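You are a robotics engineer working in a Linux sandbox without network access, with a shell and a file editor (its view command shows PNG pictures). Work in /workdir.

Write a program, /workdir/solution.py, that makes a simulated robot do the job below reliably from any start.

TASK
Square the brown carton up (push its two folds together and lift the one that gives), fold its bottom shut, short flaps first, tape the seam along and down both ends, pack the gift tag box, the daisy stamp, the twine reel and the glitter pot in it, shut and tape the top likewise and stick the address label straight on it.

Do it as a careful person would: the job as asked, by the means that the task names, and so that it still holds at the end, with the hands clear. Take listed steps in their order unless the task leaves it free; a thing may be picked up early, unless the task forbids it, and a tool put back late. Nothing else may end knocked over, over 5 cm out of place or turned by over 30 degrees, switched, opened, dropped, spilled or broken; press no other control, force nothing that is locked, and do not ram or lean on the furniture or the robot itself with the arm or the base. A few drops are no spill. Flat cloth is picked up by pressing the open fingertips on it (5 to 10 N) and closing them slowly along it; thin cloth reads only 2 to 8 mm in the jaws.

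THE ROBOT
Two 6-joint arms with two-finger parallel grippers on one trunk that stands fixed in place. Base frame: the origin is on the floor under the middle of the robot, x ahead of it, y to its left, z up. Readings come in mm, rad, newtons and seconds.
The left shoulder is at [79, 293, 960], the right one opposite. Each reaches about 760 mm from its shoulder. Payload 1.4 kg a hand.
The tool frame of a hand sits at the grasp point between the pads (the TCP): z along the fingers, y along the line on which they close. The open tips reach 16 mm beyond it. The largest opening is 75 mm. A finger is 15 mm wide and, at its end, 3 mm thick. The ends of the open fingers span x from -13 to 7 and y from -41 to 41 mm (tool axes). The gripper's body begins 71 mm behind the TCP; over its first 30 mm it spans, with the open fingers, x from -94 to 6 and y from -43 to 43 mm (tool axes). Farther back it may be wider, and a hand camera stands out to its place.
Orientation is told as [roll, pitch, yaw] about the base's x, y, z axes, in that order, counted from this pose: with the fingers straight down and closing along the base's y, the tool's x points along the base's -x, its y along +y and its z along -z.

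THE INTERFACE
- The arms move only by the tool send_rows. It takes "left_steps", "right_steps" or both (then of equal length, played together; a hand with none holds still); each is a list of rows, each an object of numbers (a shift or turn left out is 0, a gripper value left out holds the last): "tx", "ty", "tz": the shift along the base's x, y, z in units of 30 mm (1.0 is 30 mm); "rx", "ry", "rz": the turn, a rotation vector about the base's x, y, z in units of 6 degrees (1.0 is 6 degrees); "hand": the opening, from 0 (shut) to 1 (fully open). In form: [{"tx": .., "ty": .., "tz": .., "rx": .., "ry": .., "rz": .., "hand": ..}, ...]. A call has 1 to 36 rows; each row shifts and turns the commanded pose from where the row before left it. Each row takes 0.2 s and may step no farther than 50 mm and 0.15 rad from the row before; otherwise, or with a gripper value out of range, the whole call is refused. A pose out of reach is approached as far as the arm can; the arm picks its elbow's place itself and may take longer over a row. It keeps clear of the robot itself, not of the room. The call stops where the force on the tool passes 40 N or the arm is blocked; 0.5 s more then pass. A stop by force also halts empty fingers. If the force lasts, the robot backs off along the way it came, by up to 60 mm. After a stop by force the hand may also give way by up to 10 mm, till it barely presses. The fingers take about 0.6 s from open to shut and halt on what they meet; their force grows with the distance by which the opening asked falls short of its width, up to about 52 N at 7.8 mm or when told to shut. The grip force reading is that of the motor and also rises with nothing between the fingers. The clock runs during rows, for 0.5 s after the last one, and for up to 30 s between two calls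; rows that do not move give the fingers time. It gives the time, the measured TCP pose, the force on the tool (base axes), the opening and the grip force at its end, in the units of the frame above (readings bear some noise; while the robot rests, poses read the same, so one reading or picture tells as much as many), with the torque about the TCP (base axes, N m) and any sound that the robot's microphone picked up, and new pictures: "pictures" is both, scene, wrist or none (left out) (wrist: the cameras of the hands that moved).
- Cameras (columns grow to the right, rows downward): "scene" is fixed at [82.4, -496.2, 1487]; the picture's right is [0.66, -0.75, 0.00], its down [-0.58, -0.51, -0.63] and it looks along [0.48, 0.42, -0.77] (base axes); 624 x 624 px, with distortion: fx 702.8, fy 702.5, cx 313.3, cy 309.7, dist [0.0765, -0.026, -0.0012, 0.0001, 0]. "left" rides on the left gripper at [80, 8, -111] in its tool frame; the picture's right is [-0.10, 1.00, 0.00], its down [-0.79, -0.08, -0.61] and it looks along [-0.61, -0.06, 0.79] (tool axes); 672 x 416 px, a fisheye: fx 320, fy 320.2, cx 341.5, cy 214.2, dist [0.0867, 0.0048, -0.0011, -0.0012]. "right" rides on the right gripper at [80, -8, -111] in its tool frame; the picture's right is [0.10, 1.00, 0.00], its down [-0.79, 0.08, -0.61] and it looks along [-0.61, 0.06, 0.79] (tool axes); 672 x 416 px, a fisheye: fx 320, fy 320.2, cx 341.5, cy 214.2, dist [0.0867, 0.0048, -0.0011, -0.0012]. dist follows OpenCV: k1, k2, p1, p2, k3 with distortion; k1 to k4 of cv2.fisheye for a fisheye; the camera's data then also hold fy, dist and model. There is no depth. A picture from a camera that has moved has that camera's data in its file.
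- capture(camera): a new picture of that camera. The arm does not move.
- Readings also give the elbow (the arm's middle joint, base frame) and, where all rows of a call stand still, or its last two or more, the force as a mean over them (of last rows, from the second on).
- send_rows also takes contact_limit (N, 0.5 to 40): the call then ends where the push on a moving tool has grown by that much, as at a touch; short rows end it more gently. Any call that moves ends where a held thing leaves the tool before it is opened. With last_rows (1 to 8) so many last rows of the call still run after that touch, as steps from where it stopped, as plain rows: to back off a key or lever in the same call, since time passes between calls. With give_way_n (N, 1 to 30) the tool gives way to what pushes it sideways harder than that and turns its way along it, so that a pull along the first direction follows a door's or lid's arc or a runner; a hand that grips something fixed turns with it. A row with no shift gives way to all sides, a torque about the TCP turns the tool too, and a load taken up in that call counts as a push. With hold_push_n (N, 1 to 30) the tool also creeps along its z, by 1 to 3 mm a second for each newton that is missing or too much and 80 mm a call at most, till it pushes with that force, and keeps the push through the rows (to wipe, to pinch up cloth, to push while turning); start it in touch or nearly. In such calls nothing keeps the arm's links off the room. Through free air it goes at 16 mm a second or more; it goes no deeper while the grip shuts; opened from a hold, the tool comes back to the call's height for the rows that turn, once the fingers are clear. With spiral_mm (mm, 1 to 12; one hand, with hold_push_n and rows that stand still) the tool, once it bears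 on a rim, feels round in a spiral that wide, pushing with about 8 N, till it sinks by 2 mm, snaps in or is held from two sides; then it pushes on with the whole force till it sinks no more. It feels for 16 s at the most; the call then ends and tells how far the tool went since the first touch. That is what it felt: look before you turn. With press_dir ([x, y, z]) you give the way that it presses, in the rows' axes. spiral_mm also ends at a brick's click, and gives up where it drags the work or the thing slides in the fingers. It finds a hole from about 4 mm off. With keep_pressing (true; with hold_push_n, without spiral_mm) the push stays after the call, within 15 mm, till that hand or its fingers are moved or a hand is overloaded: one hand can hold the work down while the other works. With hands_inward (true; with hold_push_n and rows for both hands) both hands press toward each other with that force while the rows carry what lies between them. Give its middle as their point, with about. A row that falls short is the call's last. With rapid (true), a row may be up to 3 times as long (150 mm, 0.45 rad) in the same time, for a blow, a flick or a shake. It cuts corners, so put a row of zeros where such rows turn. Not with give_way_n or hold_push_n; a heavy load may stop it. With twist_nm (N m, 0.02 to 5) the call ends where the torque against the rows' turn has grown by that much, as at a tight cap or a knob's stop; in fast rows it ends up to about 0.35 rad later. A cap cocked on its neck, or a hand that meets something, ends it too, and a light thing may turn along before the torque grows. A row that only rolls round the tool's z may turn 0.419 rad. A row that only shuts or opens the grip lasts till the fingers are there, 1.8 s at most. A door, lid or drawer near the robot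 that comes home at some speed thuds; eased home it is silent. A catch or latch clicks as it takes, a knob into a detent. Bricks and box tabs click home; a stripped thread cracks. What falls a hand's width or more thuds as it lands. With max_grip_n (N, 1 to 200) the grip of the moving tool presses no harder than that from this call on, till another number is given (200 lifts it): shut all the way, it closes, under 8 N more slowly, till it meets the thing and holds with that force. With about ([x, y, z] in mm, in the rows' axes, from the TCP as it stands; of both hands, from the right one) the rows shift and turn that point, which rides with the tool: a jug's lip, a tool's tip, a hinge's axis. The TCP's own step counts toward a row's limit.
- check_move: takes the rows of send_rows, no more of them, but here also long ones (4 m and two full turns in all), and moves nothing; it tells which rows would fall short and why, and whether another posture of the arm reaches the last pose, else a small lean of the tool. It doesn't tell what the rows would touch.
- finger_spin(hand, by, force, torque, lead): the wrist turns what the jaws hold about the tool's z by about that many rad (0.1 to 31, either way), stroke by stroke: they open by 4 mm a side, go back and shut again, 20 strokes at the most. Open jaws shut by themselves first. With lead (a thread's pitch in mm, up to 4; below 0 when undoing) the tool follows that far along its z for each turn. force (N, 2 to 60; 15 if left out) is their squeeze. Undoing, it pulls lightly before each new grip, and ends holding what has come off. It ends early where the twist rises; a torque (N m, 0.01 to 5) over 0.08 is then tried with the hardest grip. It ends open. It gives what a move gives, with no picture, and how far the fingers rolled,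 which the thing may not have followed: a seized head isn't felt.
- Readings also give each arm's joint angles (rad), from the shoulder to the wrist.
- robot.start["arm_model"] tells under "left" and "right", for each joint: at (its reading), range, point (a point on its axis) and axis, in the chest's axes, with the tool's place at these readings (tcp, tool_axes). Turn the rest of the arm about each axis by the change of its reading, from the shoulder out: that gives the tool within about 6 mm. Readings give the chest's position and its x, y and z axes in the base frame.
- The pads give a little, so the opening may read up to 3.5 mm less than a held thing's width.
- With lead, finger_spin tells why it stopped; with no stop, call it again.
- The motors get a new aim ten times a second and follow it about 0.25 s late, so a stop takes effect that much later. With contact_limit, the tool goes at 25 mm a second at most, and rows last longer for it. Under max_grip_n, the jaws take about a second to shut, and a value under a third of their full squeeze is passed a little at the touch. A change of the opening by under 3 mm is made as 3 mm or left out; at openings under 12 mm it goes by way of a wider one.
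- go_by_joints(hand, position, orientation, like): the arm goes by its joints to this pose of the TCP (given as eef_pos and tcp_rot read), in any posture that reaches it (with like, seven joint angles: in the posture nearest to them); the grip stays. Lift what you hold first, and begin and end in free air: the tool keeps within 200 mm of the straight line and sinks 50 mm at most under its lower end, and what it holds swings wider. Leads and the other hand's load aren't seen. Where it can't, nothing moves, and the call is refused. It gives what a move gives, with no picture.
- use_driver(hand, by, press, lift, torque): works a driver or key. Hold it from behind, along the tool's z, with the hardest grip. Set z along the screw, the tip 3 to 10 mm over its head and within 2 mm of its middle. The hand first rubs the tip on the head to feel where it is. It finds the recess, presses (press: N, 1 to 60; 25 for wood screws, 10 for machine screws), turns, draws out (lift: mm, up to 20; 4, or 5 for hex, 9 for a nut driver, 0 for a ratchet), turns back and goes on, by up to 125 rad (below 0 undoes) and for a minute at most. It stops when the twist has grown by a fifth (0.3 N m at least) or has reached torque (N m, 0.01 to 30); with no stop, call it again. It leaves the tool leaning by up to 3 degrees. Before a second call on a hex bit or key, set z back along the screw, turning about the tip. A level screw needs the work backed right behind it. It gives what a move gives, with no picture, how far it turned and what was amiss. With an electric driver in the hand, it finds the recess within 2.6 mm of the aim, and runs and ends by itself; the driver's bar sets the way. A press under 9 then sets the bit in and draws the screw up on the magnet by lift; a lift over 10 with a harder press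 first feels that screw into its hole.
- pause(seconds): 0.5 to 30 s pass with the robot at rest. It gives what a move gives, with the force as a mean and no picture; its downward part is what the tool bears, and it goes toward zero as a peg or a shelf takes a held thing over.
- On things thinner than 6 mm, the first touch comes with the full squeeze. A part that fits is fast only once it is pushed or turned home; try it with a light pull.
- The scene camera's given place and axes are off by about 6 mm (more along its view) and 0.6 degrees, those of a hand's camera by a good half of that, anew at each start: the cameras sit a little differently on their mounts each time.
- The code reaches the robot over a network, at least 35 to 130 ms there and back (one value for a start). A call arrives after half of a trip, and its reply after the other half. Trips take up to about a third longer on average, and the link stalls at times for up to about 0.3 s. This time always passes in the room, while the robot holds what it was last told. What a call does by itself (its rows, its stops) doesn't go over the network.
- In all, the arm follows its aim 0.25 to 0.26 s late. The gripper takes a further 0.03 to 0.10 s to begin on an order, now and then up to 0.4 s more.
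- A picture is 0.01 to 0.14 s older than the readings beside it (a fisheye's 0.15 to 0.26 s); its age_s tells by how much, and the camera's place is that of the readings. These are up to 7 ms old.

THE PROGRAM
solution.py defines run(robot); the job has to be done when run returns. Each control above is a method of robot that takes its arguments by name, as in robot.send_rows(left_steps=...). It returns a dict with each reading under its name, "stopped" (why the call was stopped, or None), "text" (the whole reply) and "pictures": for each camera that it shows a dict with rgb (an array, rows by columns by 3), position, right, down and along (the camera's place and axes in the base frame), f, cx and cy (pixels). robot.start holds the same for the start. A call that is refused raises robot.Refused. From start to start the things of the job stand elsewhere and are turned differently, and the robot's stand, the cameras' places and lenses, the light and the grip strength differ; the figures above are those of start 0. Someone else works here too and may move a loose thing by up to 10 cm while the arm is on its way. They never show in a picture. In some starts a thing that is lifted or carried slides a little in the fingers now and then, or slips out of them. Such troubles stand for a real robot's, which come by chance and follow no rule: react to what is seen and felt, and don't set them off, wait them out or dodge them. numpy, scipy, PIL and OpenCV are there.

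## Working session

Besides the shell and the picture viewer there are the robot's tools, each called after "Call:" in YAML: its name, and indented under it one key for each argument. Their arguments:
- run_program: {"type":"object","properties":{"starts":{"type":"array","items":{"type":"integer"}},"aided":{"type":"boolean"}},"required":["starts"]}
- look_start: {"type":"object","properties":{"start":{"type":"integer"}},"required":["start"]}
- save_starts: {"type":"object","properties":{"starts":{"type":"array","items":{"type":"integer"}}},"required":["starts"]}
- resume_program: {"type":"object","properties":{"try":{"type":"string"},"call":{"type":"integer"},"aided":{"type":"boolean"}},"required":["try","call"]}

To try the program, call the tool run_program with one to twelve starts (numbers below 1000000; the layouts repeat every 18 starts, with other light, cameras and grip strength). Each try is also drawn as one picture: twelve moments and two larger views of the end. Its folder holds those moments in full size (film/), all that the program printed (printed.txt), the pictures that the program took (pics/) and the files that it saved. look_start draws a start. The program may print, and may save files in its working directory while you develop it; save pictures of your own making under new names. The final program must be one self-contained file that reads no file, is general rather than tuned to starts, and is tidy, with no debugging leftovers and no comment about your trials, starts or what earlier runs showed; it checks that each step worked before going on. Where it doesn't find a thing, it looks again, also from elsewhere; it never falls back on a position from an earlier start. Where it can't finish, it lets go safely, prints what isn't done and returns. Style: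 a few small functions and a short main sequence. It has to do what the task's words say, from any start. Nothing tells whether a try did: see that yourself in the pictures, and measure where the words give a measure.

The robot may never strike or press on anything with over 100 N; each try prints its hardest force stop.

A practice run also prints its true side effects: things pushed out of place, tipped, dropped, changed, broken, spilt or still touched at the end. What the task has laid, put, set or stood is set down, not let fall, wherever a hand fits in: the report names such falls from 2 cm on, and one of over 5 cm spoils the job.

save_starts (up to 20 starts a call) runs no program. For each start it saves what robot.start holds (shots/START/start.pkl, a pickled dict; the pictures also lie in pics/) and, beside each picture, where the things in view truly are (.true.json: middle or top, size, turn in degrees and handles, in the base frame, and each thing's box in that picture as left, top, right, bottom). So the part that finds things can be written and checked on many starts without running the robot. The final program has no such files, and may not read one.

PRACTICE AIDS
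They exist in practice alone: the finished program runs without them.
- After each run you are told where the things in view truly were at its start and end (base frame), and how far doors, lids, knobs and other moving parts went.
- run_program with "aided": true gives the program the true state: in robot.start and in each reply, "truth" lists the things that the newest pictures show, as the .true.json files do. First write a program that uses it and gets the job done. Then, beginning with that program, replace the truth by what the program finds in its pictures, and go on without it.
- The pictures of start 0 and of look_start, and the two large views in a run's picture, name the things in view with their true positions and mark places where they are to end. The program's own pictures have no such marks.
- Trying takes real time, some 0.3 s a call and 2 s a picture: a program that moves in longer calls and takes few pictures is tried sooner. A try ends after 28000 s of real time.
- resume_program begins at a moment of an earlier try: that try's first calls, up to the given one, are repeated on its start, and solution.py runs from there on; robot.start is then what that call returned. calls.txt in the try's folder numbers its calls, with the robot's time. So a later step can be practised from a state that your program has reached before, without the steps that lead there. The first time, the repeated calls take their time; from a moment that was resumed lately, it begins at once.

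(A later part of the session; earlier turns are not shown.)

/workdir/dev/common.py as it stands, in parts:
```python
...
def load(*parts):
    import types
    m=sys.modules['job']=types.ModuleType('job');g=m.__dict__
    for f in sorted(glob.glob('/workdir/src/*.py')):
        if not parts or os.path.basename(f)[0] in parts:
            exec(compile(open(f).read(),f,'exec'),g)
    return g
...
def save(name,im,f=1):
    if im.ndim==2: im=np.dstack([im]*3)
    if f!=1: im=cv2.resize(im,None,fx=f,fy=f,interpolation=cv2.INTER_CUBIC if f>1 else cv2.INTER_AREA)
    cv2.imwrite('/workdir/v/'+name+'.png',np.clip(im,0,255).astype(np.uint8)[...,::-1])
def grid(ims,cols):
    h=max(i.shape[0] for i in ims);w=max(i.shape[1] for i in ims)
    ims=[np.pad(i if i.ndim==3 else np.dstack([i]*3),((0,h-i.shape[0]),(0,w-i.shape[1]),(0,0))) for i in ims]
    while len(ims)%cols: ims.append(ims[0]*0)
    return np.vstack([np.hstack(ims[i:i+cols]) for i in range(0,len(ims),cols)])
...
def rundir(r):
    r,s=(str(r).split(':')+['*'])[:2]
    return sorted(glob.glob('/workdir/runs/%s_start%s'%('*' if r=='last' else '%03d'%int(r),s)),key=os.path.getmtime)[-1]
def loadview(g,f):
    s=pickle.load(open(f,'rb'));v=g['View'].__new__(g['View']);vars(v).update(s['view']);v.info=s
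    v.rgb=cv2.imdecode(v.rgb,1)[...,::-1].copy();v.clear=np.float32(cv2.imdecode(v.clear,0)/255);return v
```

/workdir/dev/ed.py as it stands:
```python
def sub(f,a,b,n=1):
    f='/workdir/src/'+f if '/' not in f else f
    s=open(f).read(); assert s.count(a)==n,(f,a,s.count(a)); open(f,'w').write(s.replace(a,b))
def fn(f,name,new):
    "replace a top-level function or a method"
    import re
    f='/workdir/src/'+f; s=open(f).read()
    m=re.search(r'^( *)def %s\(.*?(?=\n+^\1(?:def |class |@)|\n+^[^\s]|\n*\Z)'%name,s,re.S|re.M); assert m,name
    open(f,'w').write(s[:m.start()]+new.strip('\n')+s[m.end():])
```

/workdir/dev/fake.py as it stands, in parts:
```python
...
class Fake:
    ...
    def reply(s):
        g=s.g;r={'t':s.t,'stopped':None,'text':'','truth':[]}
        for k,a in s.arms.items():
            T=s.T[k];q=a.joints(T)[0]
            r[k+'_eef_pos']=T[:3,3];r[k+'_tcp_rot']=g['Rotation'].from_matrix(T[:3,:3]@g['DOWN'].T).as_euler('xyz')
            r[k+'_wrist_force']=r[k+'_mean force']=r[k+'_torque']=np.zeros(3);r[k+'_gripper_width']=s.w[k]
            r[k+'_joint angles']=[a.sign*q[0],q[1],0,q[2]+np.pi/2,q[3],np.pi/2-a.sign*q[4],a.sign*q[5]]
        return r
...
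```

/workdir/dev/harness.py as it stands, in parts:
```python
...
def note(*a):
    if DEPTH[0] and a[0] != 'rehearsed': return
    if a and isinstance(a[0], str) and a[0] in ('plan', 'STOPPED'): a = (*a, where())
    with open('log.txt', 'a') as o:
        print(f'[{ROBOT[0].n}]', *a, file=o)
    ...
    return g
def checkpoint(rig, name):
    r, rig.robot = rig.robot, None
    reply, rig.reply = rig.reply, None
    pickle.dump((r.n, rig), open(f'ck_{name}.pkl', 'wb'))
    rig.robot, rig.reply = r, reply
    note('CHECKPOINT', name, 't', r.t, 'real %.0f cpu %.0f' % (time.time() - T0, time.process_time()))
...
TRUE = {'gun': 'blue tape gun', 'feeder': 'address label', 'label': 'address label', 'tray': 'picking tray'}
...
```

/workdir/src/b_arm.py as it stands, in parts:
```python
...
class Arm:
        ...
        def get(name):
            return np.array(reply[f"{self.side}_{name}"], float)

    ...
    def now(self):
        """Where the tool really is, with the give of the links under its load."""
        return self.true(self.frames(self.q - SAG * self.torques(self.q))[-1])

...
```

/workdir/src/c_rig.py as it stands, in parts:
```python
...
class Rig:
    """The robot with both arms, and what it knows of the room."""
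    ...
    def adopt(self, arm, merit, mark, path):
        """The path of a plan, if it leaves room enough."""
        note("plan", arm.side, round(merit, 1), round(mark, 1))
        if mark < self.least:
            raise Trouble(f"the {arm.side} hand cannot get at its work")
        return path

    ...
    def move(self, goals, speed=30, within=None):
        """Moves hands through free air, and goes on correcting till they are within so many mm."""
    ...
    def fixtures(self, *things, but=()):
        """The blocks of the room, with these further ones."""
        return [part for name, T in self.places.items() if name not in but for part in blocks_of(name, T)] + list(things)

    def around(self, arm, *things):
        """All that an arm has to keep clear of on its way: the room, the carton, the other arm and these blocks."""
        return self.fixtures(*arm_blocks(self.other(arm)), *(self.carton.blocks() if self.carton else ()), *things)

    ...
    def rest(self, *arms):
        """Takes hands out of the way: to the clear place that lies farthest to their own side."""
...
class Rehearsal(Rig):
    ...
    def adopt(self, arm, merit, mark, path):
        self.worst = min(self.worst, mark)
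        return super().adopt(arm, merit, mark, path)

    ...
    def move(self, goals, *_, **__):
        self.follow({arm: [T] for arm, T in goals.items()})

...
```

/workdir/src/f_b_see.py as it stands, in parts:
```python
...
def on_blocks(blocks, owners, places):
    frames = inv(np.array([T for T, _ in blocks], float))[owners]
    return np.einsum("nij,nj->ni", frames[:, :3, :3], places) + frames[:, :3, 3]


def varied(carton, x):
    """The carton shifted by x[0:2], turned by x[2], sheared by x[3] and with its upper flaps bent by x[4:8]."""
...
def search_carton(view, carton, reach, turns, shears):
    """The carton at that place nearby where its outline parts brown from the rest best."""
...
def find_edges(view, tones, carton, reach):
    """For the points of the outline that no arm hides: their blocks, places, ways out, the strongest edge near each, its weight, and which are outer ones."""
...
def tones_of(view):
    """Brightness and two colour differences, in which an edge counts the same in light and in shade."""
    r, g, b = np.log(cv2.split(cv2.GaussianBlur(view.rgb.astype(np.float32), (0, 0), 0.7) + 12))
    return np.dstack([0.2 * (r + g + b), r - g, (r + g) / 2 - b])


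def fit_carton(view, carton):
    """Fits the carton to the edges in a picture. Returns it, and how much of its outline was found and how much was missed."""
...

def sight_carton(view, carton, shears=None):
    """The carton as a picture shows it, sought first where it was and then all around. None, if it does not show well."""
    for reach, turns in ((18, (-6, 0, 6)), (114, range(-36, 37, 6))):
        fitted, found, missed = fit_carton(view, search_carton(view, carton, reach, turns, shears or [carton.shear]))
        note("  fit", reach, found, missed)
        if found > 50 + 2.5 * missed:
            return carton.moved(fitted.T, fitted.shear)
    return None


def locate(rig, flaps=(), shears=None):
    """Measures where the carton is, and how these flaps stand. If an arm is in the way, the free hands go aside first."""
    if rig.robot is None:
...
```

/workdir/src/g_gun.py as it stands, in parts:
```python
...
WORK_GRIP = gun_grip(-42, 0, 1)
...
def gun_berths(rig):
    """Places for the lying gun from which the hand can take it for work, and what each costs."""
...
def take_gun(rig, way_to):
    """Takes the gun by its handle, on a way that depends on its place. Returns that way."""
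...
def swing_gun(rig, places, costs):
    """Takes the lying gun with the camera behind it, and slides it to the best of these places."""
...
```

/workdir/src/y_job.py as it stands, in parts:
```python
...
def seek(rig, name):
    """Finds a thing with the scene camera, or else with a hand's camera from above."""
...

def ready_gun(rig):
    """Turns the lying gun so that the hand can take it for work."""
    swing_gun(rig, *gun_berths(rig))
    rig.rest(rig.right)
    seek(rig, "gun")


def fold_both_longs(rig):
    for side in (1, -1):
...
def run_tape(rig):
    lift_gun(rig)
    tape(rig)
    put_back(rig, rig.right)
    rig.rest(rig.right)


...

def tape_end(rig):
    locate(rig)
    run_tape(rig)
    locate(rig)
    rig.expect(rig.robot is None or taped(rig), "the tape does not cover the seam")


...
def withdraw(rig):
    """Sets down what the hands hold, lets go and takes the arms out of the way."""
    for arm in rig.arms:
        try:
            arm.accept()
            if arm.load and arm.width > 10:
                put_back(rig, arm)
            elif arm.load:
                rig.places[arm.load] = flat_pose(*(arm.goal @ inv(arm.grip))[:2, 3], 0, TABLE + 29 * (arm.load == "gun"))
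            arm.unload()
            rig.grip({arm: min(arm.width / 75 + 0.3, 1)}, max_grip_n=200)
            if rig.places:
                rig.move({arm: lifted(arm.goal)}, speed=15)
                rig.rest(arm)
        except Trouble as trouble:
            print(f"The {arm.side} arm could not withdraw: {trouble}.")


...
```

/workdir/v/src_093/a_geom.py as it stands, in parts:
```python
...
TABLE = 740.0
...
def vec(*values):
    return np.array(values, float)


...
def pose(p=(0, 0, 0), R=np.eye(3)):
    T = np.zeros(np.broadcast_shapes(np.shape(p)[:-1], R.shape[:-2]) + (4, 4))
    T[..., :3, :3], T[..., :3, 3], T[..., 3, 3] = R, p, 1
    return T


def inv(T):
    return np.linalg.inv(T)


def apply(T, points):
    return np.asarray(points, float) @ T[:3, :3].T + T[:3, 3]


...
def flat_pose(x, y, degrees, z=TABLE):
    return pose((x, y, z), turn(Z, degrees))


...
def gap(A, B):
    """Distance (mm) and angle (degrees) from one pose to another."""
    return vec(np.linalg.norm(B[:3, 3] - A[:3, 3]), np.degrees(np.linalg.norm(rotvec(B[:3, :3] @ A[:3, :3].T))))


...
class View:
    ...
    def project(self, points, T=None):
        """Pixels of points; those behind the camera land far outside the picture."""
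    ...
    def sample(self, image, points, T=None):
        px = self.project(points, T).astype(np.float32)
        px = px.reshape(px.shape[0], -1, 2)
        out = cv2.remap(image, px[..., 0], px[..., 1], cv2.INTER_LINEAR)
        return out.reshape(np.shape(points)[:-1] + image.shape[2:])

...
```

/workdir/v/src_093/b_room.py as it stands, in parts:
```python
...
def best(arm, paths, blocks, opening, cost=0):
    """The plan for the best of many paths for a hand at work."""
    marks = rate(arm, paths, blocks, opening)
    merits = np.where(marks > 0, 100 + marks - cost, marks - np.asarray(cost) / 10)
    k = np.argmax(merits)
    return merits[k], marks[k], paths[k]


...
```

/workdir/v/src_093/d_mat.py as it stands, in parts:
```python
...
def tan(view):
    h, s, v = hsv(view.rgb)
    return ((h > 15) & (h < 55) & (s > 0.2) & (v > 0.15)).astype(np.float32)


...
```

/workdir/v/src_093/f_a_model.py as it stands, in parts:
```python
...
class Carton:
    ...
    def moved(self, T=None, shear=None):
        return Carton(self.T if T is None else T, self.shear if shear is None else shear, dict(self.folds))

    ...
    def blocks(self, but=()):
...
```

```bash
cd /workdir/dev; cat > t60.py <<'E'
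from common import *
g=load();globals().update({k:v for k,v in g.items() if k[:2]!='__'})
rng=np.random.default_rng(0)
fs=sorted(glob.glob('/workdir/runs/09[34]_*/v_*carton.pkl'))+sorted(glob.glob('/workdir/runs/094_start11/v_*trouble.pkl'))
def inside(view,c):
    "share of the carton's faces that is brown"
    pts=np.concatenate([apply(inv(T),half*vec(*itertools.product((-.7,0,.7),repeat=3))) for T,half in c.blocks()])[None]
    cl=view.sample(view.clear,pts)
    return (view.sample(np.float32(tan(view)),pts)*cl).sum()/cl.sum()
k=int(sys.argv[1])
for f in fs[k::2]:
    v=loadview(g,f);c=v.info.get('seen') or v.info['carton']
    a,fo,mi=fit_carton(v,search_carton(v,c,18,(-6,0,6),[c.shear]))
    out=[]
    for d in (35,70):
        t=rng.random()*6.28
        w=varied(c,(d*np.cos(t),d*np.sin(t),rng.normal()*8,0))
        b,f2,m2=fit_carton(v,search_carton(v,w,18,(-6,0,6),[c.shear]))
        out.append('| %3d %3d %.2f off %3.0f'%(f2,m2,inside(v,b),gap(a.T,b.T)[0]))
    print(f[14:-4],'%3d %3d %.2f'%(fo,mi,inside(v,a)),*out,flush=True)
E
grep -n "def tan" -A6 ../src/d_mat.py; (OMP_NUM_THREADS=1 python3 t60.py 0 > /tmp/a0 & OMP_NUM_THREADS=1 python3 t60.py 1 > /tmp/a1; wait); sort /tmp/a0 /tmp/a1 | awk '{print}' | cut -c1-110
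```

```text
105:def tan(view):
106-    h, s, v = hsv(view.rgb)
107-    return ((h > 15) & (h < 55) & (s > 0.2) & (v > 0.15)).astype(np.float32)
108-
109-
110-def mat_map(view, mat):
111-    """The table seen from above, 2 mm a pixel: 1 on the bare mat, -1 off it, 0 where unknown."""
093_start0/v_0067_carton 162  12 1.00 | 159   9 1.00 off   0 |  43 151 0.73 off  57
093_start0/v_0085_carton 120   0 1.00 | 120   0 1.00 off   0 |  32 126 0.52 off  64
093_start0/v_0086_carton 120   0 1.00 | 120   0 1.00 off   0 |  34  94 1.00 off  56
093_start0/v_0101_carton  95  21 0.92 |  68  51 0.91 off   6 |  52  98 0.79 off  53
093_start0/v_0114_carton 141  16 0.97 |  72 102 0.89 off  43 |  27 153 0.51 off  45
093_start0/v_0115_carton 140  17 0.97 |  68 108 0.88 off  43 |  29 141 0.52 off  45
093_start0/v_0116_carton 141  16 0.97 |  56 112 0.79 off  18 |  46 163 0.64 off  53
093_start0/v_0131_carton 155  13 0.95 |  25 152 0.82 off  18 |  38 185 0.59 off  80
093_start16/v_0066_carton 248   0 1.00 | 247   1 1.00 off   0 | 155  99 0.83 off  65
093_start16/v_0086_carton 195   7 1.00 | 197   5 1.00 off   0 |  35 167 0.66 off  39
093_start16/v_0087_carton 199   4 1.00 | 218  11 1.00 off   0 |  24 145 0.77 off  90
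093_start16/v_0102_carton 224  11 1.00 |  71 153 0.96 off  41 |  48 197 0.66 off  61
093_start16/v_0116_carton 201   5 1.00 | 104 144 0.79 off  50 |  26 155 0.75 off  57
093_start16/v_0117_carton 203   4 1.00 | 101 146 0.79 off  50 |  24 157 0.75 off  56
093_start16/v_0118_carton 203   2 1.00 | 101 147 0.79 off  51 |  97 155 0.74 off  64
093_start16/v_0132_carton 225   3 0.91 | 152  66 0.87 off   5 |  95 165 0.73 off  62
093_start16/v_0175_carton 211  15 0.94 | 222   2 0.94 off   0 |  71 192 0.85 off  50
093_start16/v_0189_carton 206   5 0.97 | 206   6 0.97 off   0 |  86 152 0.88 off  50
093_start16/v_0223_carton 234  14 0.97 |  82 172 0.87 off  46 |  24 209 0.69 off  48
093_start17/v_0066_carton 221  28 1.00 | 165  75 0.94 off  14 |  86 153 0.83 off  41
093_start17/v_0086_carton 199   4 1.00 | 181  20 1.00 off   2 |  56 124 0.78 off  83
093_start17/v_0087_carton 200   3 1.00 | 183  19 1.00 off   2 |  71 124 0.79 off  84
093_start17/v_0104_carton 264   3 1.00 | 246  17 1.00 off   0 |  71 131 0.90 off  60
093_start17/v_0118_carton 194   6 1.00 | 121  88 0.95 off   7 |  32  91 0.98 off  71
093_start17/v_0119_carton 197   3 1.00 | 107  84 0.96 off   9 |  43 178 0.58 off  51
093_start17/v_0120_carton 197   3 1.00 | 101  89 0.96 off   9 |  41 180 0.58 off  68
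093_start17/v_0135_carton 220   7 0.95 | 120  95 0.88 off   7 |  48 156 0.82 off  57
093_start17/v_0173_carton 221   9 0.97 | 122  99 0.96 off   4 |  51 146 0.79 off  43
093_start17/v_0187_carton 190   6 0.96 | 132  65 0.96 off   4 |  31 145 0.90 off  47
093_start17/v_0218_carton 226  17 0.97 |  83 161 0.86 off  40 |  46 186 0.87 off  89
093_start17/v_0219_carton 226  16 0.97 | 228  14 0.97 off   0 |  50 195 0.85 off  72
093_start17/v_0252_carton 227   8 0.97 | 226   9 0.97 off   0 |  42 195 0.88 off  70
093_start3/v_0067_carton 235   7 1.00 | 232  10 1.00 off   0 | 111 137 0.76 off  71
093_start3/v_0089_carton 189   9 1.00 |  99 115 0.91 off  53 |  92 103 0.91 off  49
093_start3/v_0108_carton 230   8 1.00 | 128 114 0.98 off   7 |  13 230 0.72 off  87
093_start3/v_0126_carton 191   9 1.00 | 146  36 1.00 off   2 |  69 135 0.78 off  66
093_start3/v_0127_carton 193   7 1.00 | 198   5 1.00 off   0 |  84 100 0.92 off  39
093_start3/v_0147_carton 236  22 1.00 |  90 156 0.94 off  34 |  21 236 0.78 off  69
093_start3/v_0165_carton 168   4 1.00 |  72 108 0.93 off  28 |  19 166 0.70 off  65
093_start3/v_0166_carton 168   5 1.00 |  80 101 0.93 off  27 |  20 163 0.67 off  59
093_start3/v_0167_carton 167   5 1.00 |  66  94 0.94 off  16 |  31 131 0.73 off  59
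093_start3/v_0183_carton 216   1 0.90 |  63 133 0.81 off  16 |  38 182 0.62 off  53
093_start3/v_0223_carton 203   6 1.00 |  71 101 0.96 off  30 |  53 174 0.71 off  64
093_start3/v_0237_carton 218   3 0.98 | 107 123 0.98 off  25 |  53 175 0.84 off  60
093_start3/v_0275_carton 251   8 0.96 | 101 130 0.95 off  17 |  20 207 0.56 off  90
094_start0/v_0067_carton 159  14 1.00 | 163  11 1.00 off   0 |  42 147 0.68 off  66
094_start0/v_0087_carton 125   0 1.00 | 125   0 1.00 off   0 |  71  83 0.78 off  75
094_start0/v_0088_carton 125   0 1.00 | 124   1 1.00 off   0 |  72  82 0.78 off  75
094_start0/v_0101_carton  95  18 0.86 |  42  88 0.84 off  27 |  47 130 0.69 off  89
094_start0/v_0117_carton 135  30 1.00 | 127  28 1.00 off   0 |  44 173 0.46 off  92
094_start0/v_0118_carton 136  29 1.00 |  70  98 0.94 off  13 |  24 183 0.56 off  58
094_start0/v_0119_carton 137  28 1.00 |  74  94 0.94 off  13 |  24 185 0.56 off  58
094_start0/v_0134_carton 162  17 0.95 | 114  63 0.94 off   3 |  45 138 0.74 off  80
094_start0/v_0171_carton 172  21 1.00 | 104 108 0.94 off  13 |  68 156 0.92 off  60
094_start0/v_0186_carton 163  25 0.99 |  78 147 0.91 off  26 |  58  90 0.94 off  66
094_start0/v_0215_carton 144  18 0.99 |  88 133 0.89 off  21 |  45  74 0.93 off  91
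094_start0/v_0231_carton 148  12 0.99 | 132  29 0.99 off   4 |  30 132 0.68 off  56
094_start0/v_0239_carton 172  14 0.99 | 157  22 0.99 off   2 |  31 147 0.66 off  56
094_start0/v_0247_carton 172  15 0.99 | 129  56 0.96 off   1 |  19 169 0.62 off  65
094_start11/v_0067_carton 251   4 1.00 | 252   3 1.00 off   0 |  88 157 0.88 off  74
094_start11/v_0095_carton 250   6 1.00 | 242   3 1.00 off   0 |  82 152 0.80 off  51
094_start11/v_0114_carton 199   5 1.00 | 199   5 1.00 off   0 |  69 136 0.73 off  75
094_start11/v_0115_carton 199   5 1.00 |  53 139 0.95 off  11 |  60 137 0.96 off  62
094_start11/v_0127_carton 220  17 1.00 |  91 128 0.99 off  18 |  58 183 0.77 off  76
094_start11/v_0141_carton 183  21 1.00 |  73 128 0.98 off  22 |  21 175 0.73 off  69
094_start11/v_0142_carton 183  20 1.00 |  76 119 0.97 off  26 |  22 174 0.73 off  69
094_start11/v_0143_carton 185  18 1.00 | 184  20 1.00 off   0 |  61 114 0.99 off  40
094_start11/v_0158_carton 232  11 0.89 | 232  11 0.89 off   0 |  58 144 0.72 off  83
094_start11/v_0195_carton 209  12 0.97 | 209  12 0.97 off   0 |  10 193 0.63 off  56
094_start11/v_0209_carton 209  12 0.98 | 213   8 0.98 off   0 |  14 199 0.69 off  53
094_start11/v_0242_carton 257  10 0.94 | 120 121 0.93 off  27 |  82 178 0.67 off  74
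094_start11/v_0260_carton 255  10 0.94 | 113 179 0.90 off  34 |  60 209 0.72 off  44
094_start11/v_0272_carton 223   6 0.99 |  59 153 0.95 off  31 |  24 208 0.66 off  70
094_start11/v_0286_carton 226  11 0.99 | 227   9 1.00 off   1 |  21 208 0.67 off  67
094_start11/v_0300_carton 197  21 1.00 | 109 114 0.98 off   7 |  38 185 0.74 off  49
094_start11/v_0329_carton 194  23 0.98 | 146  93 0.93 off   6 |  34 178 0.60 off  71
094_start11/v_0330_carton 195  22 0.98 |  65 156 0.87 off  26 |  39 172 0.88 off  88
094_start11/v_0362_carton 114   1 1.00 | 105   9 1.00 off   1 |  29  60 0.94 off  55
094_start11/v_0388_carton 227   1 1.00 |  78 157 0.83 off  33 |  87 173 0.74 off  44
094_start11/v_0431_carton 232  37 1.00 |  88 170 0.89 off  21 |  73 196 0.73 off  49
094_start11/v_0433_carton 226  43 1.00 | 235  34 1.00 off   0 |  71 172 0.86 off  57
094_start11/v_0463_carton 228  46 1.00 | 223  50 1.00 off   0 |  74 199 0.85 off  58
094_start11/v_0479_carton 182   8 0.99 | 174  24 0.99 off   2 |  57 134 0.96 off  56
094_start11/v_0492_carton 164  43 0.99 | 168  70 0.98 off   5 |  44 156 0.85 off  63
094_start11/v_0545_trouble 170  67 0.96 | 123  82 0.91 off  17 |  24 179 0.63 off  97
094_start11/v_0554_trouble 169  68 0.96 | 116  89 0.91 off  17 |  25 177 0.63 off  98
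094_start11/v_0563_trouble 169  65 0.96 | 141  67 0.93 off  11 |  14 197 0.59 off  65
094_start16/v_0066_carton 244   2 1.00 | 246   0 1.00 off   0 |  51 182 0.82 off  66
094_start16/v_0085_carton 196   5 1.00 | 193   9 1.00 off   0 |  24 181 0.67 off  59
094_start16/v_0086_carton 198   3 1.00 | 197   3 1.00 off   0 |  80 123 0.74 off  56
094_start16/v_0099_carton 206  22 1.00 | 208  22 1.00 off   0 |  47 188 0.84 off  51
094_start16/v_0113_carton 188   7 1.00 | 143  40 0.96 off  10 |  30 226 0.59 off  73
094_start16/v_0114_carton 184  11 1.00 | 141  44 0.94 off  11 |  32 223 0.59 off  75
094_start16/v_0126_carton 235   2 1.00 |  69 157 0.91 off   7 |  66 144 1.00 off  51
094_start16/v_0140_carton 229   7 0.89 |  68 178 0.79 off   6 |  74 155 0.77 off  51
094_start16/v_0177_carton 199  15 0.94 | 108 103 0.90 off  14 |  70 183 0.89 off  61
094_start16/v_0185_carton 250  25 0.92 |  98 164 0.84 off  35 |  78 165 0.82 off  42
094_start16/v_0186_carton 253  22 0.92 | 124 149 0.87 off  37 |  44 197 0.86 off  57
094_start16/v_0216_carton 283  11 0.96 | 117 201 0.92 off  39 |  53 202 0.82 off  82
094_start16/v_0231_carton 209   2 0.98 |  92 130 0.94 off  37 |  16 167 0.62 off  63
094_start16/v_0261_carton 246  10 0.96 | 107 147 0.92 off  38 |  54 184 0.71 off  51
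094_start16/v_0275_carton 242  12 0.96 | 147 118 0.93 off  18 |  43 233 0.72 off  56
094_start16/v_0291_carton 219  12 1.00 |  94 126 0.95 off  16 |  33 207 0.76 off  73
094_start16/v_0306_carton 229   6 1.00 | 229   6 1.00 off   0 |  95 138 0.78 off  49
094_start16/v_0319_carton 217   9 1.00 | 217   9 1.00 off   0 | 112 116 0.77 off  49
094_start16/v_0346_carton 201  17 0.97 | 121 119 0.94 off  10 |  51 169 0.63 off  65
094_start16/v_0347_carton 201  17 0.97 | 123 117 0.94 off   9 |  56 164 0.63 off  65
094_start16/v_0365_carton 201  17 0.97 |  79 136 0.87 off  14 |  92 175 0.82 off  64
094_start16/v_0374_carton 200  18 0.97 |  91 125 0.86 off  15 |  92 175 0.82 off  64
```

```bash
cd /workdir/dev; cat > t61.py <<'E'
from common import *
g=load();globals().update({k:v for k,v in g.items() if k[:2]!='__'})
ims=[]
for a in sys.argv[1:]:
    r,n=a.split('/');f=glob.glob(rundir(r)+'/v_%04d_*.pkl'%int(n))[0]
    v=loadview(g,f);c=v.info.get('seen') or v.info['carton']
    a,fo,mi=fit_carton(v,search_carton(v,c,18,(-6,0,6),[c.shear]))
    owners,places,outs,found,weights,outer=find_edges(v,tones_of(v),a,3)
    p=on_blocks(a.blocks(),owners,places);good=(np.abs(((p-found)*outs).sum(1))<1.5)&(weights>.25)
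    m=v.project(a.T[:3,3]);S=2.2
    M=np.float32([[S,0,350-S*m[0]],[0,S,350-S*m[1]]]);im=cv2.warpAffine(v.rgb,M,(700,700),flags=cv2.INTER_CUBIC)
    for px,gd,o in zip(v.project(p),good,outer): cv2.circle(im,tuple(map(int,M@(*px,1))),2 if o else 1,(0,255,255) if gd else (255,0,0),-1)
    print(f,fo,mi,a.T[:3,3],a.shear,a.folds);ims.append(im)
save('a',grid(ims,min(2,len(ims))))
E
python3 t61.py 94:11/545 94:11/463
```

```text
/workdir/runs/094_start11/v_0545_trouble.pkl 170 67 [ 426.36 -211.14  793.  ] 0.18628305354891395 {('short', 1, -1): 90, ('short', 1, 1): np.float64(2.216686300079741), ('short', -1, -1): 90, ('short', -1, 1): np.float64(0.4318305088654633), ('long', 1, -1): 90, ('long', 1, 1): np.float64(-0.23279980734165273), ('long', -1, -1): 90, ('long', -1, 1): np.float64(3.9454771146000103)}
/workdir/runs/094_start11/v_0463_carton.pkl 228 46 [ 457.36 -158.57  818.5 ] 0.1987921057456501 {('short', 1, -1): 90, ('short', 1, 1): np.float64(0.18069192491697703), ('short', -1, -1): 90, ('short', -1, 1): np.float64(2.5621866156156825), ('long', 1, -1): 90, ('long', 1, 1): np.float64(-0.378966223095876), ('long', -1, -1): 90, ('long', -1, 1): np.float64(0.0)}
```

View /workdir/v/a.png

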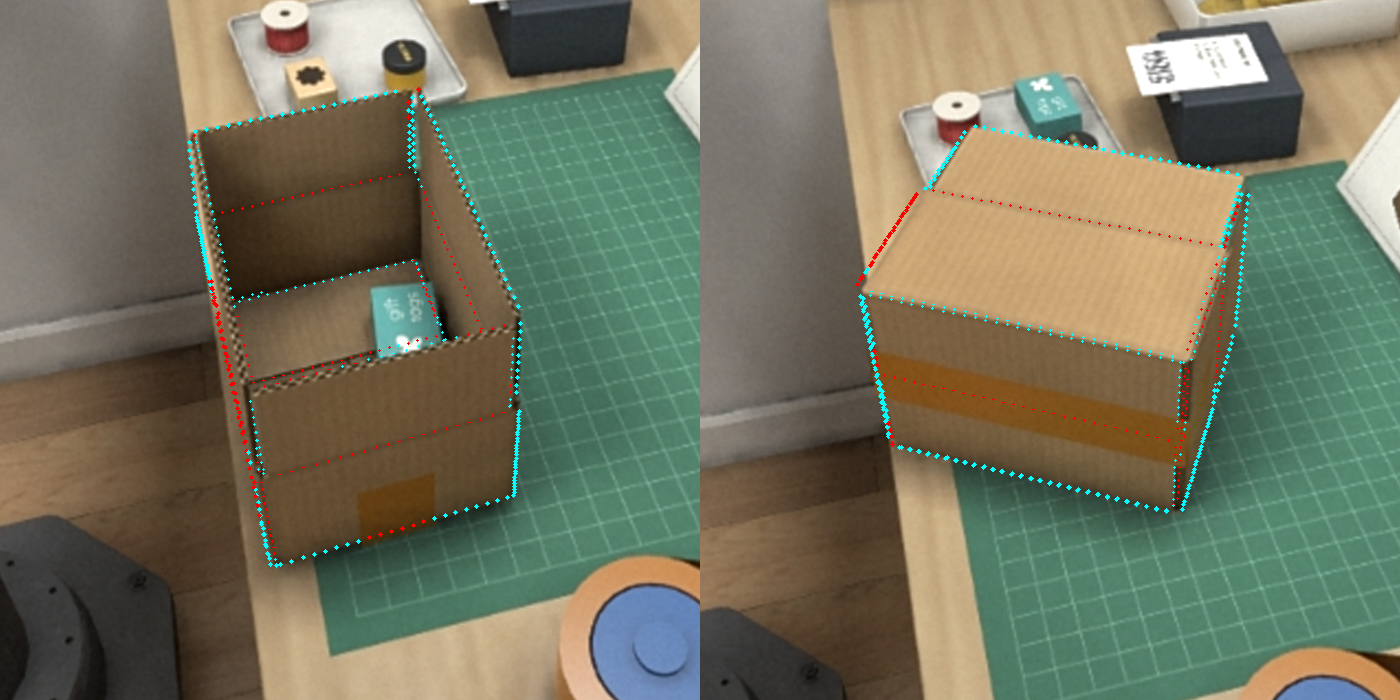

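```bash
cd /workdir; cp -r src v/src_094; python3 - <<'E'
import sys; sys.path.insert(0,'/workdir/dev')
from ed import *
fn('f_b_see.py','sight_carton','''
def sight_carton(view, carton, shears=None):
    """The carton as a picture shows it, sought first where it was and then all around. None, if it does not show well."""
    fits = []
    for reach, turns in ((18, (-6, 0, 6)), (114, range(-36, 37, 6))):
        fits.append(fit_carton(view, search_carton(view, carton, reach, turns, shears or [carton.shear])))
        fitted, found, missed = max(fits, key=lambda fit: fit[1] - fit[2])
        note("  fit", reach, *fits[-1][1:])
        if found > 50 + 4 * missed:
            break
    return carton.moved(fitted.T, fitted.shear) if found > 45 + 1.4 * missed else None
''')
fn('g_gun.py','lift_gun','''
def plan_work_grip(rig, place):
    return best(rig.right, pose(vec([60, 0])[..., None] * Z) @ place @ WORK_GRIP, rig.fixtures(*rig.carton.blocks(), but=["gun"]), 0.7)


def lift_gun(rig):
    take_gun(rig, lambda place: rig.adopt(rig.right, *plan_work_grip(rig, place)))
    rig.move({rig.right: pose(30 * Z) @ rig.right.goal}, speed=10)
''')
fn('y_job.py','ready_gun','''
def ready_gun(rig):
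    """Turns the lying gun, unless the hand can take it for work as it is."""
    if plan_work_grip(rig, rig.places["gun"])[1] < 0:
        swing_gun(rig, *gun_berths(rig))
        rig.rest(rig.right)
        seek(rig, "gun")
''')
sub('y_job.py','''def tape_end(rig):
    locate(rig)
''','''def tape_end(rig):
    ready_gun(rig)
    locate(rig)
''')
sub('y_job.py','''                rig.places[arm.load] = flat_pose(*(arm.goal @ inv(arm.grip))[:2, 3], 0, TABLE + 29 * (arm.load == "gun"))
''','''                rig.places[arm.load] = pose((arm.goal - arm.taken_at)[:3, 3] * (1, 1, 0)) @ arm.taken_at @ inv(arm.grip)
''')
sub('/workdir/dev/harness.py','''def checkpoint(rig, name):''','''_take = Rig.take
def take(rig, reply):
    _take(rig, reply)
    try:
        for a in rig.arms:
            t = a.load and {t['name']: t for t in reply.get('truth', [])}.get(TRUE.get(a.load, a.load))
            if t:
                with open('held.pkl', 'ab') as o: pickle.dump((rig.robot.n, a.load, a.now(), a.grip, a.width, t), o)
    except Exception: pass
Rig.take = take
def checkpoint(rig, name):''')
E
echo "STOP=99; MOST_TROUBLES=5" > dev/x.py; ./build.sh dev/x.py; cd dev; time FROM=2 TO=15 OMP_NUM_THREADS=1 timeout 560 python3 d1.py 16,11
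```

```text
16 |2erect <0:1.0> r6 l1 S21/23 r2  |3stand <0:4.5> l5  |4square_up <13:1.4> l1 r6 (364,-125,22) |5fold_shorts <0:2.1> r2 r9 l3 r2 l12 r3  |6ready_gun r8 (-37,-325,30) |7fold_longs <0:4.4> l11 l7 l5 l6 r7 (454,-125,51) |8tape_end r4 l5 r10 l6 r11 r10 l5 r9 r8 r9 r10  |9turn_over <0:2.8> r3 l4 l3 (464,-165,61) |10pack_goods <6:1.0> r10 r4 l6 l6 r7 r3 l6 l6 r7 r1 r3 r1 r6 (424,-215,1)t23 |11fold_shorts <0:2.9> r10 r10 l3 l11 r3 (404,-115,8) |12fold_longs <0:1.0> l11 r5 l3 l6 r7 (454,-125,51) |13tape_end r4 l6 r9 l7 r11 r8 l4 r7 r1 r6 r7  |14stick_label l4 l5 r8 r7  |15return_gun r8  cpu76
11 |2erect <1:0.9> r7 r6 l3 S22/20 r1  |3stand <0:4.1> r4  |4square_up <8:0.6> l4 r6 (419,-134,17) |5fold_shorts <9:0.6> r1 r9 l3 r2 l12 r3  |6ready_gun r7 (-47,-339,45) |7fold_longs <0:4.5> l12 l7 l5 l6 r7 (459,-124,51) |8tape_end r6 l6 r10 l6 r11 r10 l4 r10 r8 r9 r10  |9turn_over <0:2.9> r3 l4 l4 (469,-134,64) |10pack_goods <5:1.0> r10 r4 l6 l6 r6 r3 l5 l5 r6 r1 l7 l8 r8 r1 l7 l8 r8 (429,-214,1)t26 |11fold_shorts <0:3.1> r10 r10 l3 l11 r3 (419,-84,11) |12fold_longs <0:1.3> l11 r5 l3 l6 r7 (459,-124,51) |13tape_end r6 l5 r9 l7 r11 r8 l4 r7 r1 r6 r7  |14stick_label l8 l5 r8 r7  |15return_gun r7  cpu81
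real	1m21.534s
user	2m36.241s
sys	0m0.633s
```

Call:
run_program:
  starts: [0,1,2,3,6,7,8,9,10,11,15,16]
  aided: true

```text
start 0: the program ran to its end; ended at 650 s after 329 calls; force stops 0; side effects: order gun was pushed out of place; picture: runs/095_start0/film.png
truly, at the start (base frame, mm): gift tag box middle [473.0, 194.0, 758.0], turned -92.0 degrees; brown carton inside top [452.0, -91.0, 818.0], turned -107.0 degrees; daisy stamp middle [387.0, 120.0, 756.0], turned -92.0 degrees; twine reel middle [390.0, 204.0, 761.0], turned -92.0 degrees; glitter pot middle [471.0, 109.0, 761.0], turned -92.0 degrees; address label middle [620.0, 174.0, 815.0], turned -88.0 degrees; picking tray middle [430.0, 160.0, 746.0], turned -92.0 degrees; brown carton back bottom flap middle [365.0, -221.0, 751.0], turned to 0.0 degrees (shut 90.0, open 0.0); brown carton front bottom flap middle [410.0, -78.0, 742.0], turned to 0.0 degrees (shut 90.0, open 0.0); brown carton left bottom flap middle [422.0, -50.0, 748.0], turned to 0.0 degrees (shut 90.0, open 0.0); brown carton right bottom flap middle [360.0, -251.0, 744.0], turned to -0.0 degrees (shut 90.0, open 0.0); label feeder middle [646.0, 175.0, 777.0], turned -88.0 degrees; brown carton back wall middle [450.0, -247.0, 751.0], turned to 178.0 degrees (shut 90.0, open 0.0); brown carton left wall middle [503.0, -75.0, 748.0], turned to 2.0 degrees (shut 90.0, open 0.0); brown carton right wall middle [441.0, -276.0, 744.0], turned to 2.0 degrees (shut 90.0, open 0.0); brown carton left top flap middle [584.0, -101.0, 748.0], turned to 0.0 degrees (shut 90.0, open 0.0)
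truly, at the end (base frame, mm): brown carton middle [459.0, -102.0, 866.0], turned -44.0 degrees; gift tag box middle [472.0, 200.0, 758.0], turned -91.0 degrees; brown carton inside top [512.0, -47.0, 911.0], turned -44.0 degrees; daisy stamp middle [388.0, 124.0, 756.0], turned -90.0 degrees; twine reel middle [389.0, 208.0, 761.0], turned -91.0 degrees; glitter pot middle [471.0, 115.0, 761.0], turned -91.0 degrees; address label middle [620.0, 174.0, 815.0], turned -88.0 degrees; picking tray middle [430.0, 165.0, 746.0], turned -91.0 degrees; brown carton left wall middle [438.0, 25.0, 866.0], turned to 87.4 degrees (shut 90.0, open 0.0)
truly, parts that move: brown carton back bottom flap turns from 90 (shut) to 0 (open) degrees: 0 at the start, -20.6 to 55.8 on the way, 30.6 at the end; brown carton front bottom flap turns from 90 (shut) to 0 (open) degrees: 0 at the start, -5.6 to 55 on the way, 30.2 at the end; brown carton left bottom flap turns from 90 (shut) to 0 (open) degrees: 0 at the start, -6.6 to 154.5 on the way, 91.4 at the end; brown carton right bottom flap turns from 90 (shut) to 0 (open) degrees: -0 at the start, -8.3 to 147.3 on the way, 88.3 at the end; brown carton back wall turns from 90 (shut) to 0 (open) degrees: 178 at the start, 45 to 178 on the way, 92.6 at the end; brown carton left wall turns from 90 (shut) to 0 (open) degrees: 2 at the start, 2 to 135 on the way, 87.4 at the end; brown carton right wall turns from 90 (shut) to 0 (open) degrees: 2 at the start, 2 to 135 on the way, 87.4 at the end; brown carton left top flap turns from 90 (shut) to 0 (open) degrees: 0 at the start, -1.4 to 0 on the way, -1.1 at the end
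Trouble: the carton was moved.
Trouble: the carton was moved.
Trouble: the carton was moved.
GAVE UP 7 fold the bottom's long flaps

start 1: the program ran to its end; ended at 280 s after 156 calls; force stops 0; side effects: none; picture: runs/095_start1/film.png
truly, at the start (base frame, mm): brown carton middle [378.0, -112.0, 742.0], turned -97.0 degrees; gift tag box middle [372.0, 210.0, 758.0], turned -90.0 degrees; brown carton inside top [334.0, -106.0, 818.0], turned -97.0 degrees; daisy stamp middle [288.0, 133.0, 756.0], turned -90.0 degrees; twine reel middle [288.0, 217.0, 761.0], turned -90.0 degrees; glitter pot middle [372.0, 125.0, 761.0], turned -90.0 degrees; address label middle [505.0, 145.0, 815.0], turned -94.0 degrees; brown carton left bottom flap middle [297.0, -72.0, 748.0], turned to 0.0 degrees (shut 90.0, open 0.0); brown carton front bottom flap middle [290.0, -101.0, 742.0], turned to 0.0 degrees (shut 90.0, open 0.0); picking tray middle [330.0, 175.0, 746.0], turned -90.0 degrees; brown carton left wall middle [381.0, -82.0, 748.0], turned to 2.0 degrees (shut 90.0, open 0.0); brown carton back bottom flap middle [272.0, -250.0, 751.0], turned to 0.0 degrees (shut 90.0, open 0.0); brown carton back wall middle [360.0, -261.0, 751.0], turned to 178.0 degrees (shut 90.0, open 0.0); brown carton right bottom flap middle [273.0, -281.0, 744.0], turned to -0.0 degrees (shut 90.0, open 0.0); brown carton right wall middle [357.0, -291.0, 744.0], turned to 2.0 degrees (shut 90.0, open 0.0); brown carton left top flap middle [466.0, -92.0, 748.0], turned to 0.0 degrees (shut 90.0, open 0.0)
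truly, at the end (base frame, mm): brown carton middle [333.0, -60.0, 742.0], turned -77.0 degrees; gift tag box middle [371.0, 225.0, 758.0], turned -89.0 degrees; brown carton inside top [289.0, -70.0, 818.0], turned -77.0 degrees; daisy stamp middle [289.0, 147.0, 756.0], turned -89.0 degrees; twine reel middle [288.0, 231.0, 761.0], turned -89.0 degrees; glitter pot middle [373.0, 140.0, 761.0], turned -89.0 degrees; address label middle [505.0, 145.0, 815.0], turned -94.0 degrees; picking tray middle [330.0, 190.0, 746.0], turned -89.0 degrees; label feeder middle [531.0, 143.0, 777.0], turned -94.0 degrees; brown carton back bottom flap middle [277.0, -213.0, 815.0], turned to -13.5 degrees (shut 90.0, open 0.0)
truly, parts that move: brown carton left bottom flap turns from 90 (shut) to 0 (open) degrees: 0 at the start, 0 to 0 on the way, 0 at the end; brown carton front bottom flap turns from 90 (shut) to 0 (open) degrees: 0 at the start, 0 to 0.1 on the way, 0.1 at the end; brown carton left wall turns from 90 (shut) to 0 (open) degrees: 2 at the start, 2 to 100.9 on the way, 23.6 at the end; brown carton back bottom flap turns from 90 (shut) to 0 (open) degrees: 0 at the start, -32.5 to 0 on the way, -13.5 at the end; brown carton back wall turns from 90 (shut) to 0 (open) degrees: 178 at the start, 79.1 to 178 on the way, 156.4 at the end; brown carton right bottom flap turns from 90 (shut) to 0 (open) degrees: -0 at the start, -0 to 1.2 on the way, 1.2 at the end; brown carton right wall turns from 90 (shut) to 0 (open) degrees: 2 at the start, 2 to 100.9 on the way, 23.6 at the end; brown carton left top flap turns from 90 (shut) to 0 (open) degrees: 0 at the start, -1.1 to 0 on the way, -0.7 at the end
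Trouble: the carton is not to be seen as it should stand.
Trouble: the carton is not to be seen as it should stand.
Trouble: the carton is not to be seen as it should stand.
GAVE UP 4 square it

start 2: the program ran to its end; ended at 613 s after 313 calls; force stops 0; side effects: none; picture: runs/095_start2/film.png
truly, at the start (base frame, mm): brown carton middle [384.0, -28.0, 742.0], turned -88.0 degrees; gift tag box middle [375.0, 251.0, 758.0], turned -79.0 degrees; brown carton inside top [340.0, -30.0, 818.0], turned -88.0 degrees; daisy stamp middle [307.0, 159.0, 756.0], turned -79.0 degrees; twine reel middle [291.0, 241.0, 761.0], turned -79.0 degrees; glitter pot middle [391.0, 167.0, 761.0], turned -79.0 degrees; address label middle [511.0, 186.0, 815.0], turned -90.0 degrees; brown carton left bottom flap middle [298.0, -1.0, 748.0], turned to 0.0 degrees (shut 90.0, open 0.0); brown carton front bottom flap middle [295.0, -31.0, 742.0], turned to 0.0 degrees (shut 90.0, open 0.0); picking tray middle [340.0, 208.0, 746.0], turned -79.0 degrees; brown carton left wall middle [383.0, 2.0, 748.0], turned to 2.0 degrees (shut 90.0, open 0.0); brown carton back bottom flap middle [300.0, -181.0, 751.0], turned to 0.0 degrees (shut 90.0, open 0.0); brown carton back wall middle [389.0, -178.0, 751.0], turned to 178.0 degrees (shut 90.0, open 0.0); brown carton right bottom flap middle [305.0, -211.0, 744.0], turned to -0.0 degrees (shut 90.0, open 0.0); brown carton left top flap middle [468.0, 5.0, 748.0], turned to 0.0 degrees (shut 90.0, open 0.0); brown carton front top flap middle [473.0, -25.0, 742.0], turned to 0.0 degrees (shut 90.0, open 0.0)
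truly, at the end (base frame, mm): brown carton middle [397.0, -114.0, 866.0], turned -49.0 degrees; gift tag box middle [375.0, 251.0, 758.0], turned -79.0 degrees; daisy stamp middle [307.0, 159.0, 756.0], turned -79.0 degrees; twine reel middle [291.0, 241.0, 761.0], turned -79.0 degrees; glitter pot middle [391.0, 167.0, 761.0], turned -79.0 degrees; address label middle [511.0, 186.0, 815.0], turned -90.0 degrees; picking tray middle [340.0, 208.0, 746.0], turned -79.0 degrees; label feeder middle [537.0, 186.0, 777.0], turned -90.0 degrees; brown carton left wall middle [388.0, 16.0, 866.0], turned to 88.3 degrees (shut 90.0, open 0.0)
truly, parts that move: brown carton left bottom flap turns from 90 (shut) to 0 (open) degrees: 0 at the start, -2.3 to 152 on the way, 88.3 at the end; brown carton front bottom flap turns from 90 (shut) to 0 (open) degrees: 0 at the start, -4.9 to 54.7 on the way, 30.1 at the end; brown carton left wall turns from 90 (shut) to 0 (open) degrees: 2 at the start, 2 to 135 on the way, 88.3 at the end; brown carton back bottom flap turns from 90 (shut) to 0 (open) degrees: 0 at the start, -15.9 to 56.5 on the way, 30.5 at the end; brown carton back wall turns from 90 (shut) to 0 (open) degrees: 178 at the start, 45 to 178 on the way, 91.7 at the end; brown carton right bottom flap turns from 90 (shut) to 0 (open) degrees: -0 at the start, -10.5 to 142.7 on the way, 87.2 at the end; brown carton left top flap turns from 90 (shut) to 0 (open) degrees: 0 at the start, -1.4 to 0 on the way, -1.1 at the end; brown carton front top flap turns from 90 (shut) to 0 (open) degrees: 0 at the start, -0.4 to 1.1 on the way, 0.1 at the end
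Trouble: the carton was moved.
Trouble: the carton was moved.
Trouble: the left hand cannot get at its work.
GAVE UP 7 fold the bottom's long flaps

start 3: the program ran to its end; ended at 249 s after 145 calls; force stops 0; side effects: none; picture: runs/095_start3/film.png
truly, at the start (base frame, mm): brown carton middle [495.0, -74.0, 742.0], turned -98.0 degrees; gift tag box middle [490.0, 202.0, 758.0], turned -87.0 degrees; brown carton inside top [451.0, -68.0, 818.0], turned -98.0 degrees; daisy stamp middle [409.0, 122.0, 756.0], turned -87.0 degrees; twine reel middle [405.0, 205.0, 761.0], turned -87.0 degrees; glitter pot middle [494.0, 118.0, 761.0], turned -87.0 degrees; address label middle [614.0, 152.0, 815.0], turned -89.0 degrees; picking tray middle [449.0, 165.0, 746.0], turned -87.0 degrees; brown carton back bottom flap middle [387.0, -211.0, 751.0], turned to 0.0 degrees (shut 90.0, open 0.0); brown carton front bottom flap middle [407.0, -62.0, 742.0], turned to 0.0 degrees (shut 90.0, open 0.0); brown carton left bottom flap middle [415.0, -33.0, 748.0], turned to 0.0 degrees (shut 90.0, open 0.0); brown carton right bottom flap middle [387.0, -241.0, 744.0], turned to -0.0 degrees (shut 90.0, open 0.0); brown carton back wall middle [475.0, -223.0, 751.0], turned to 178.0 degrees (shut 90.0, open 0.0); brown carton left wall middle [499.0, -44.0, 748.0], turned to 2.0 degrees (shut 90.0, open 0.0); brown carton right wall middle [471.0, -253.0, 744.0], turned to 2.0 degrees (shut 90.0, open 0.0); label feeder middle [640.0, 153.0, 777.0], turned -89.0 degrees
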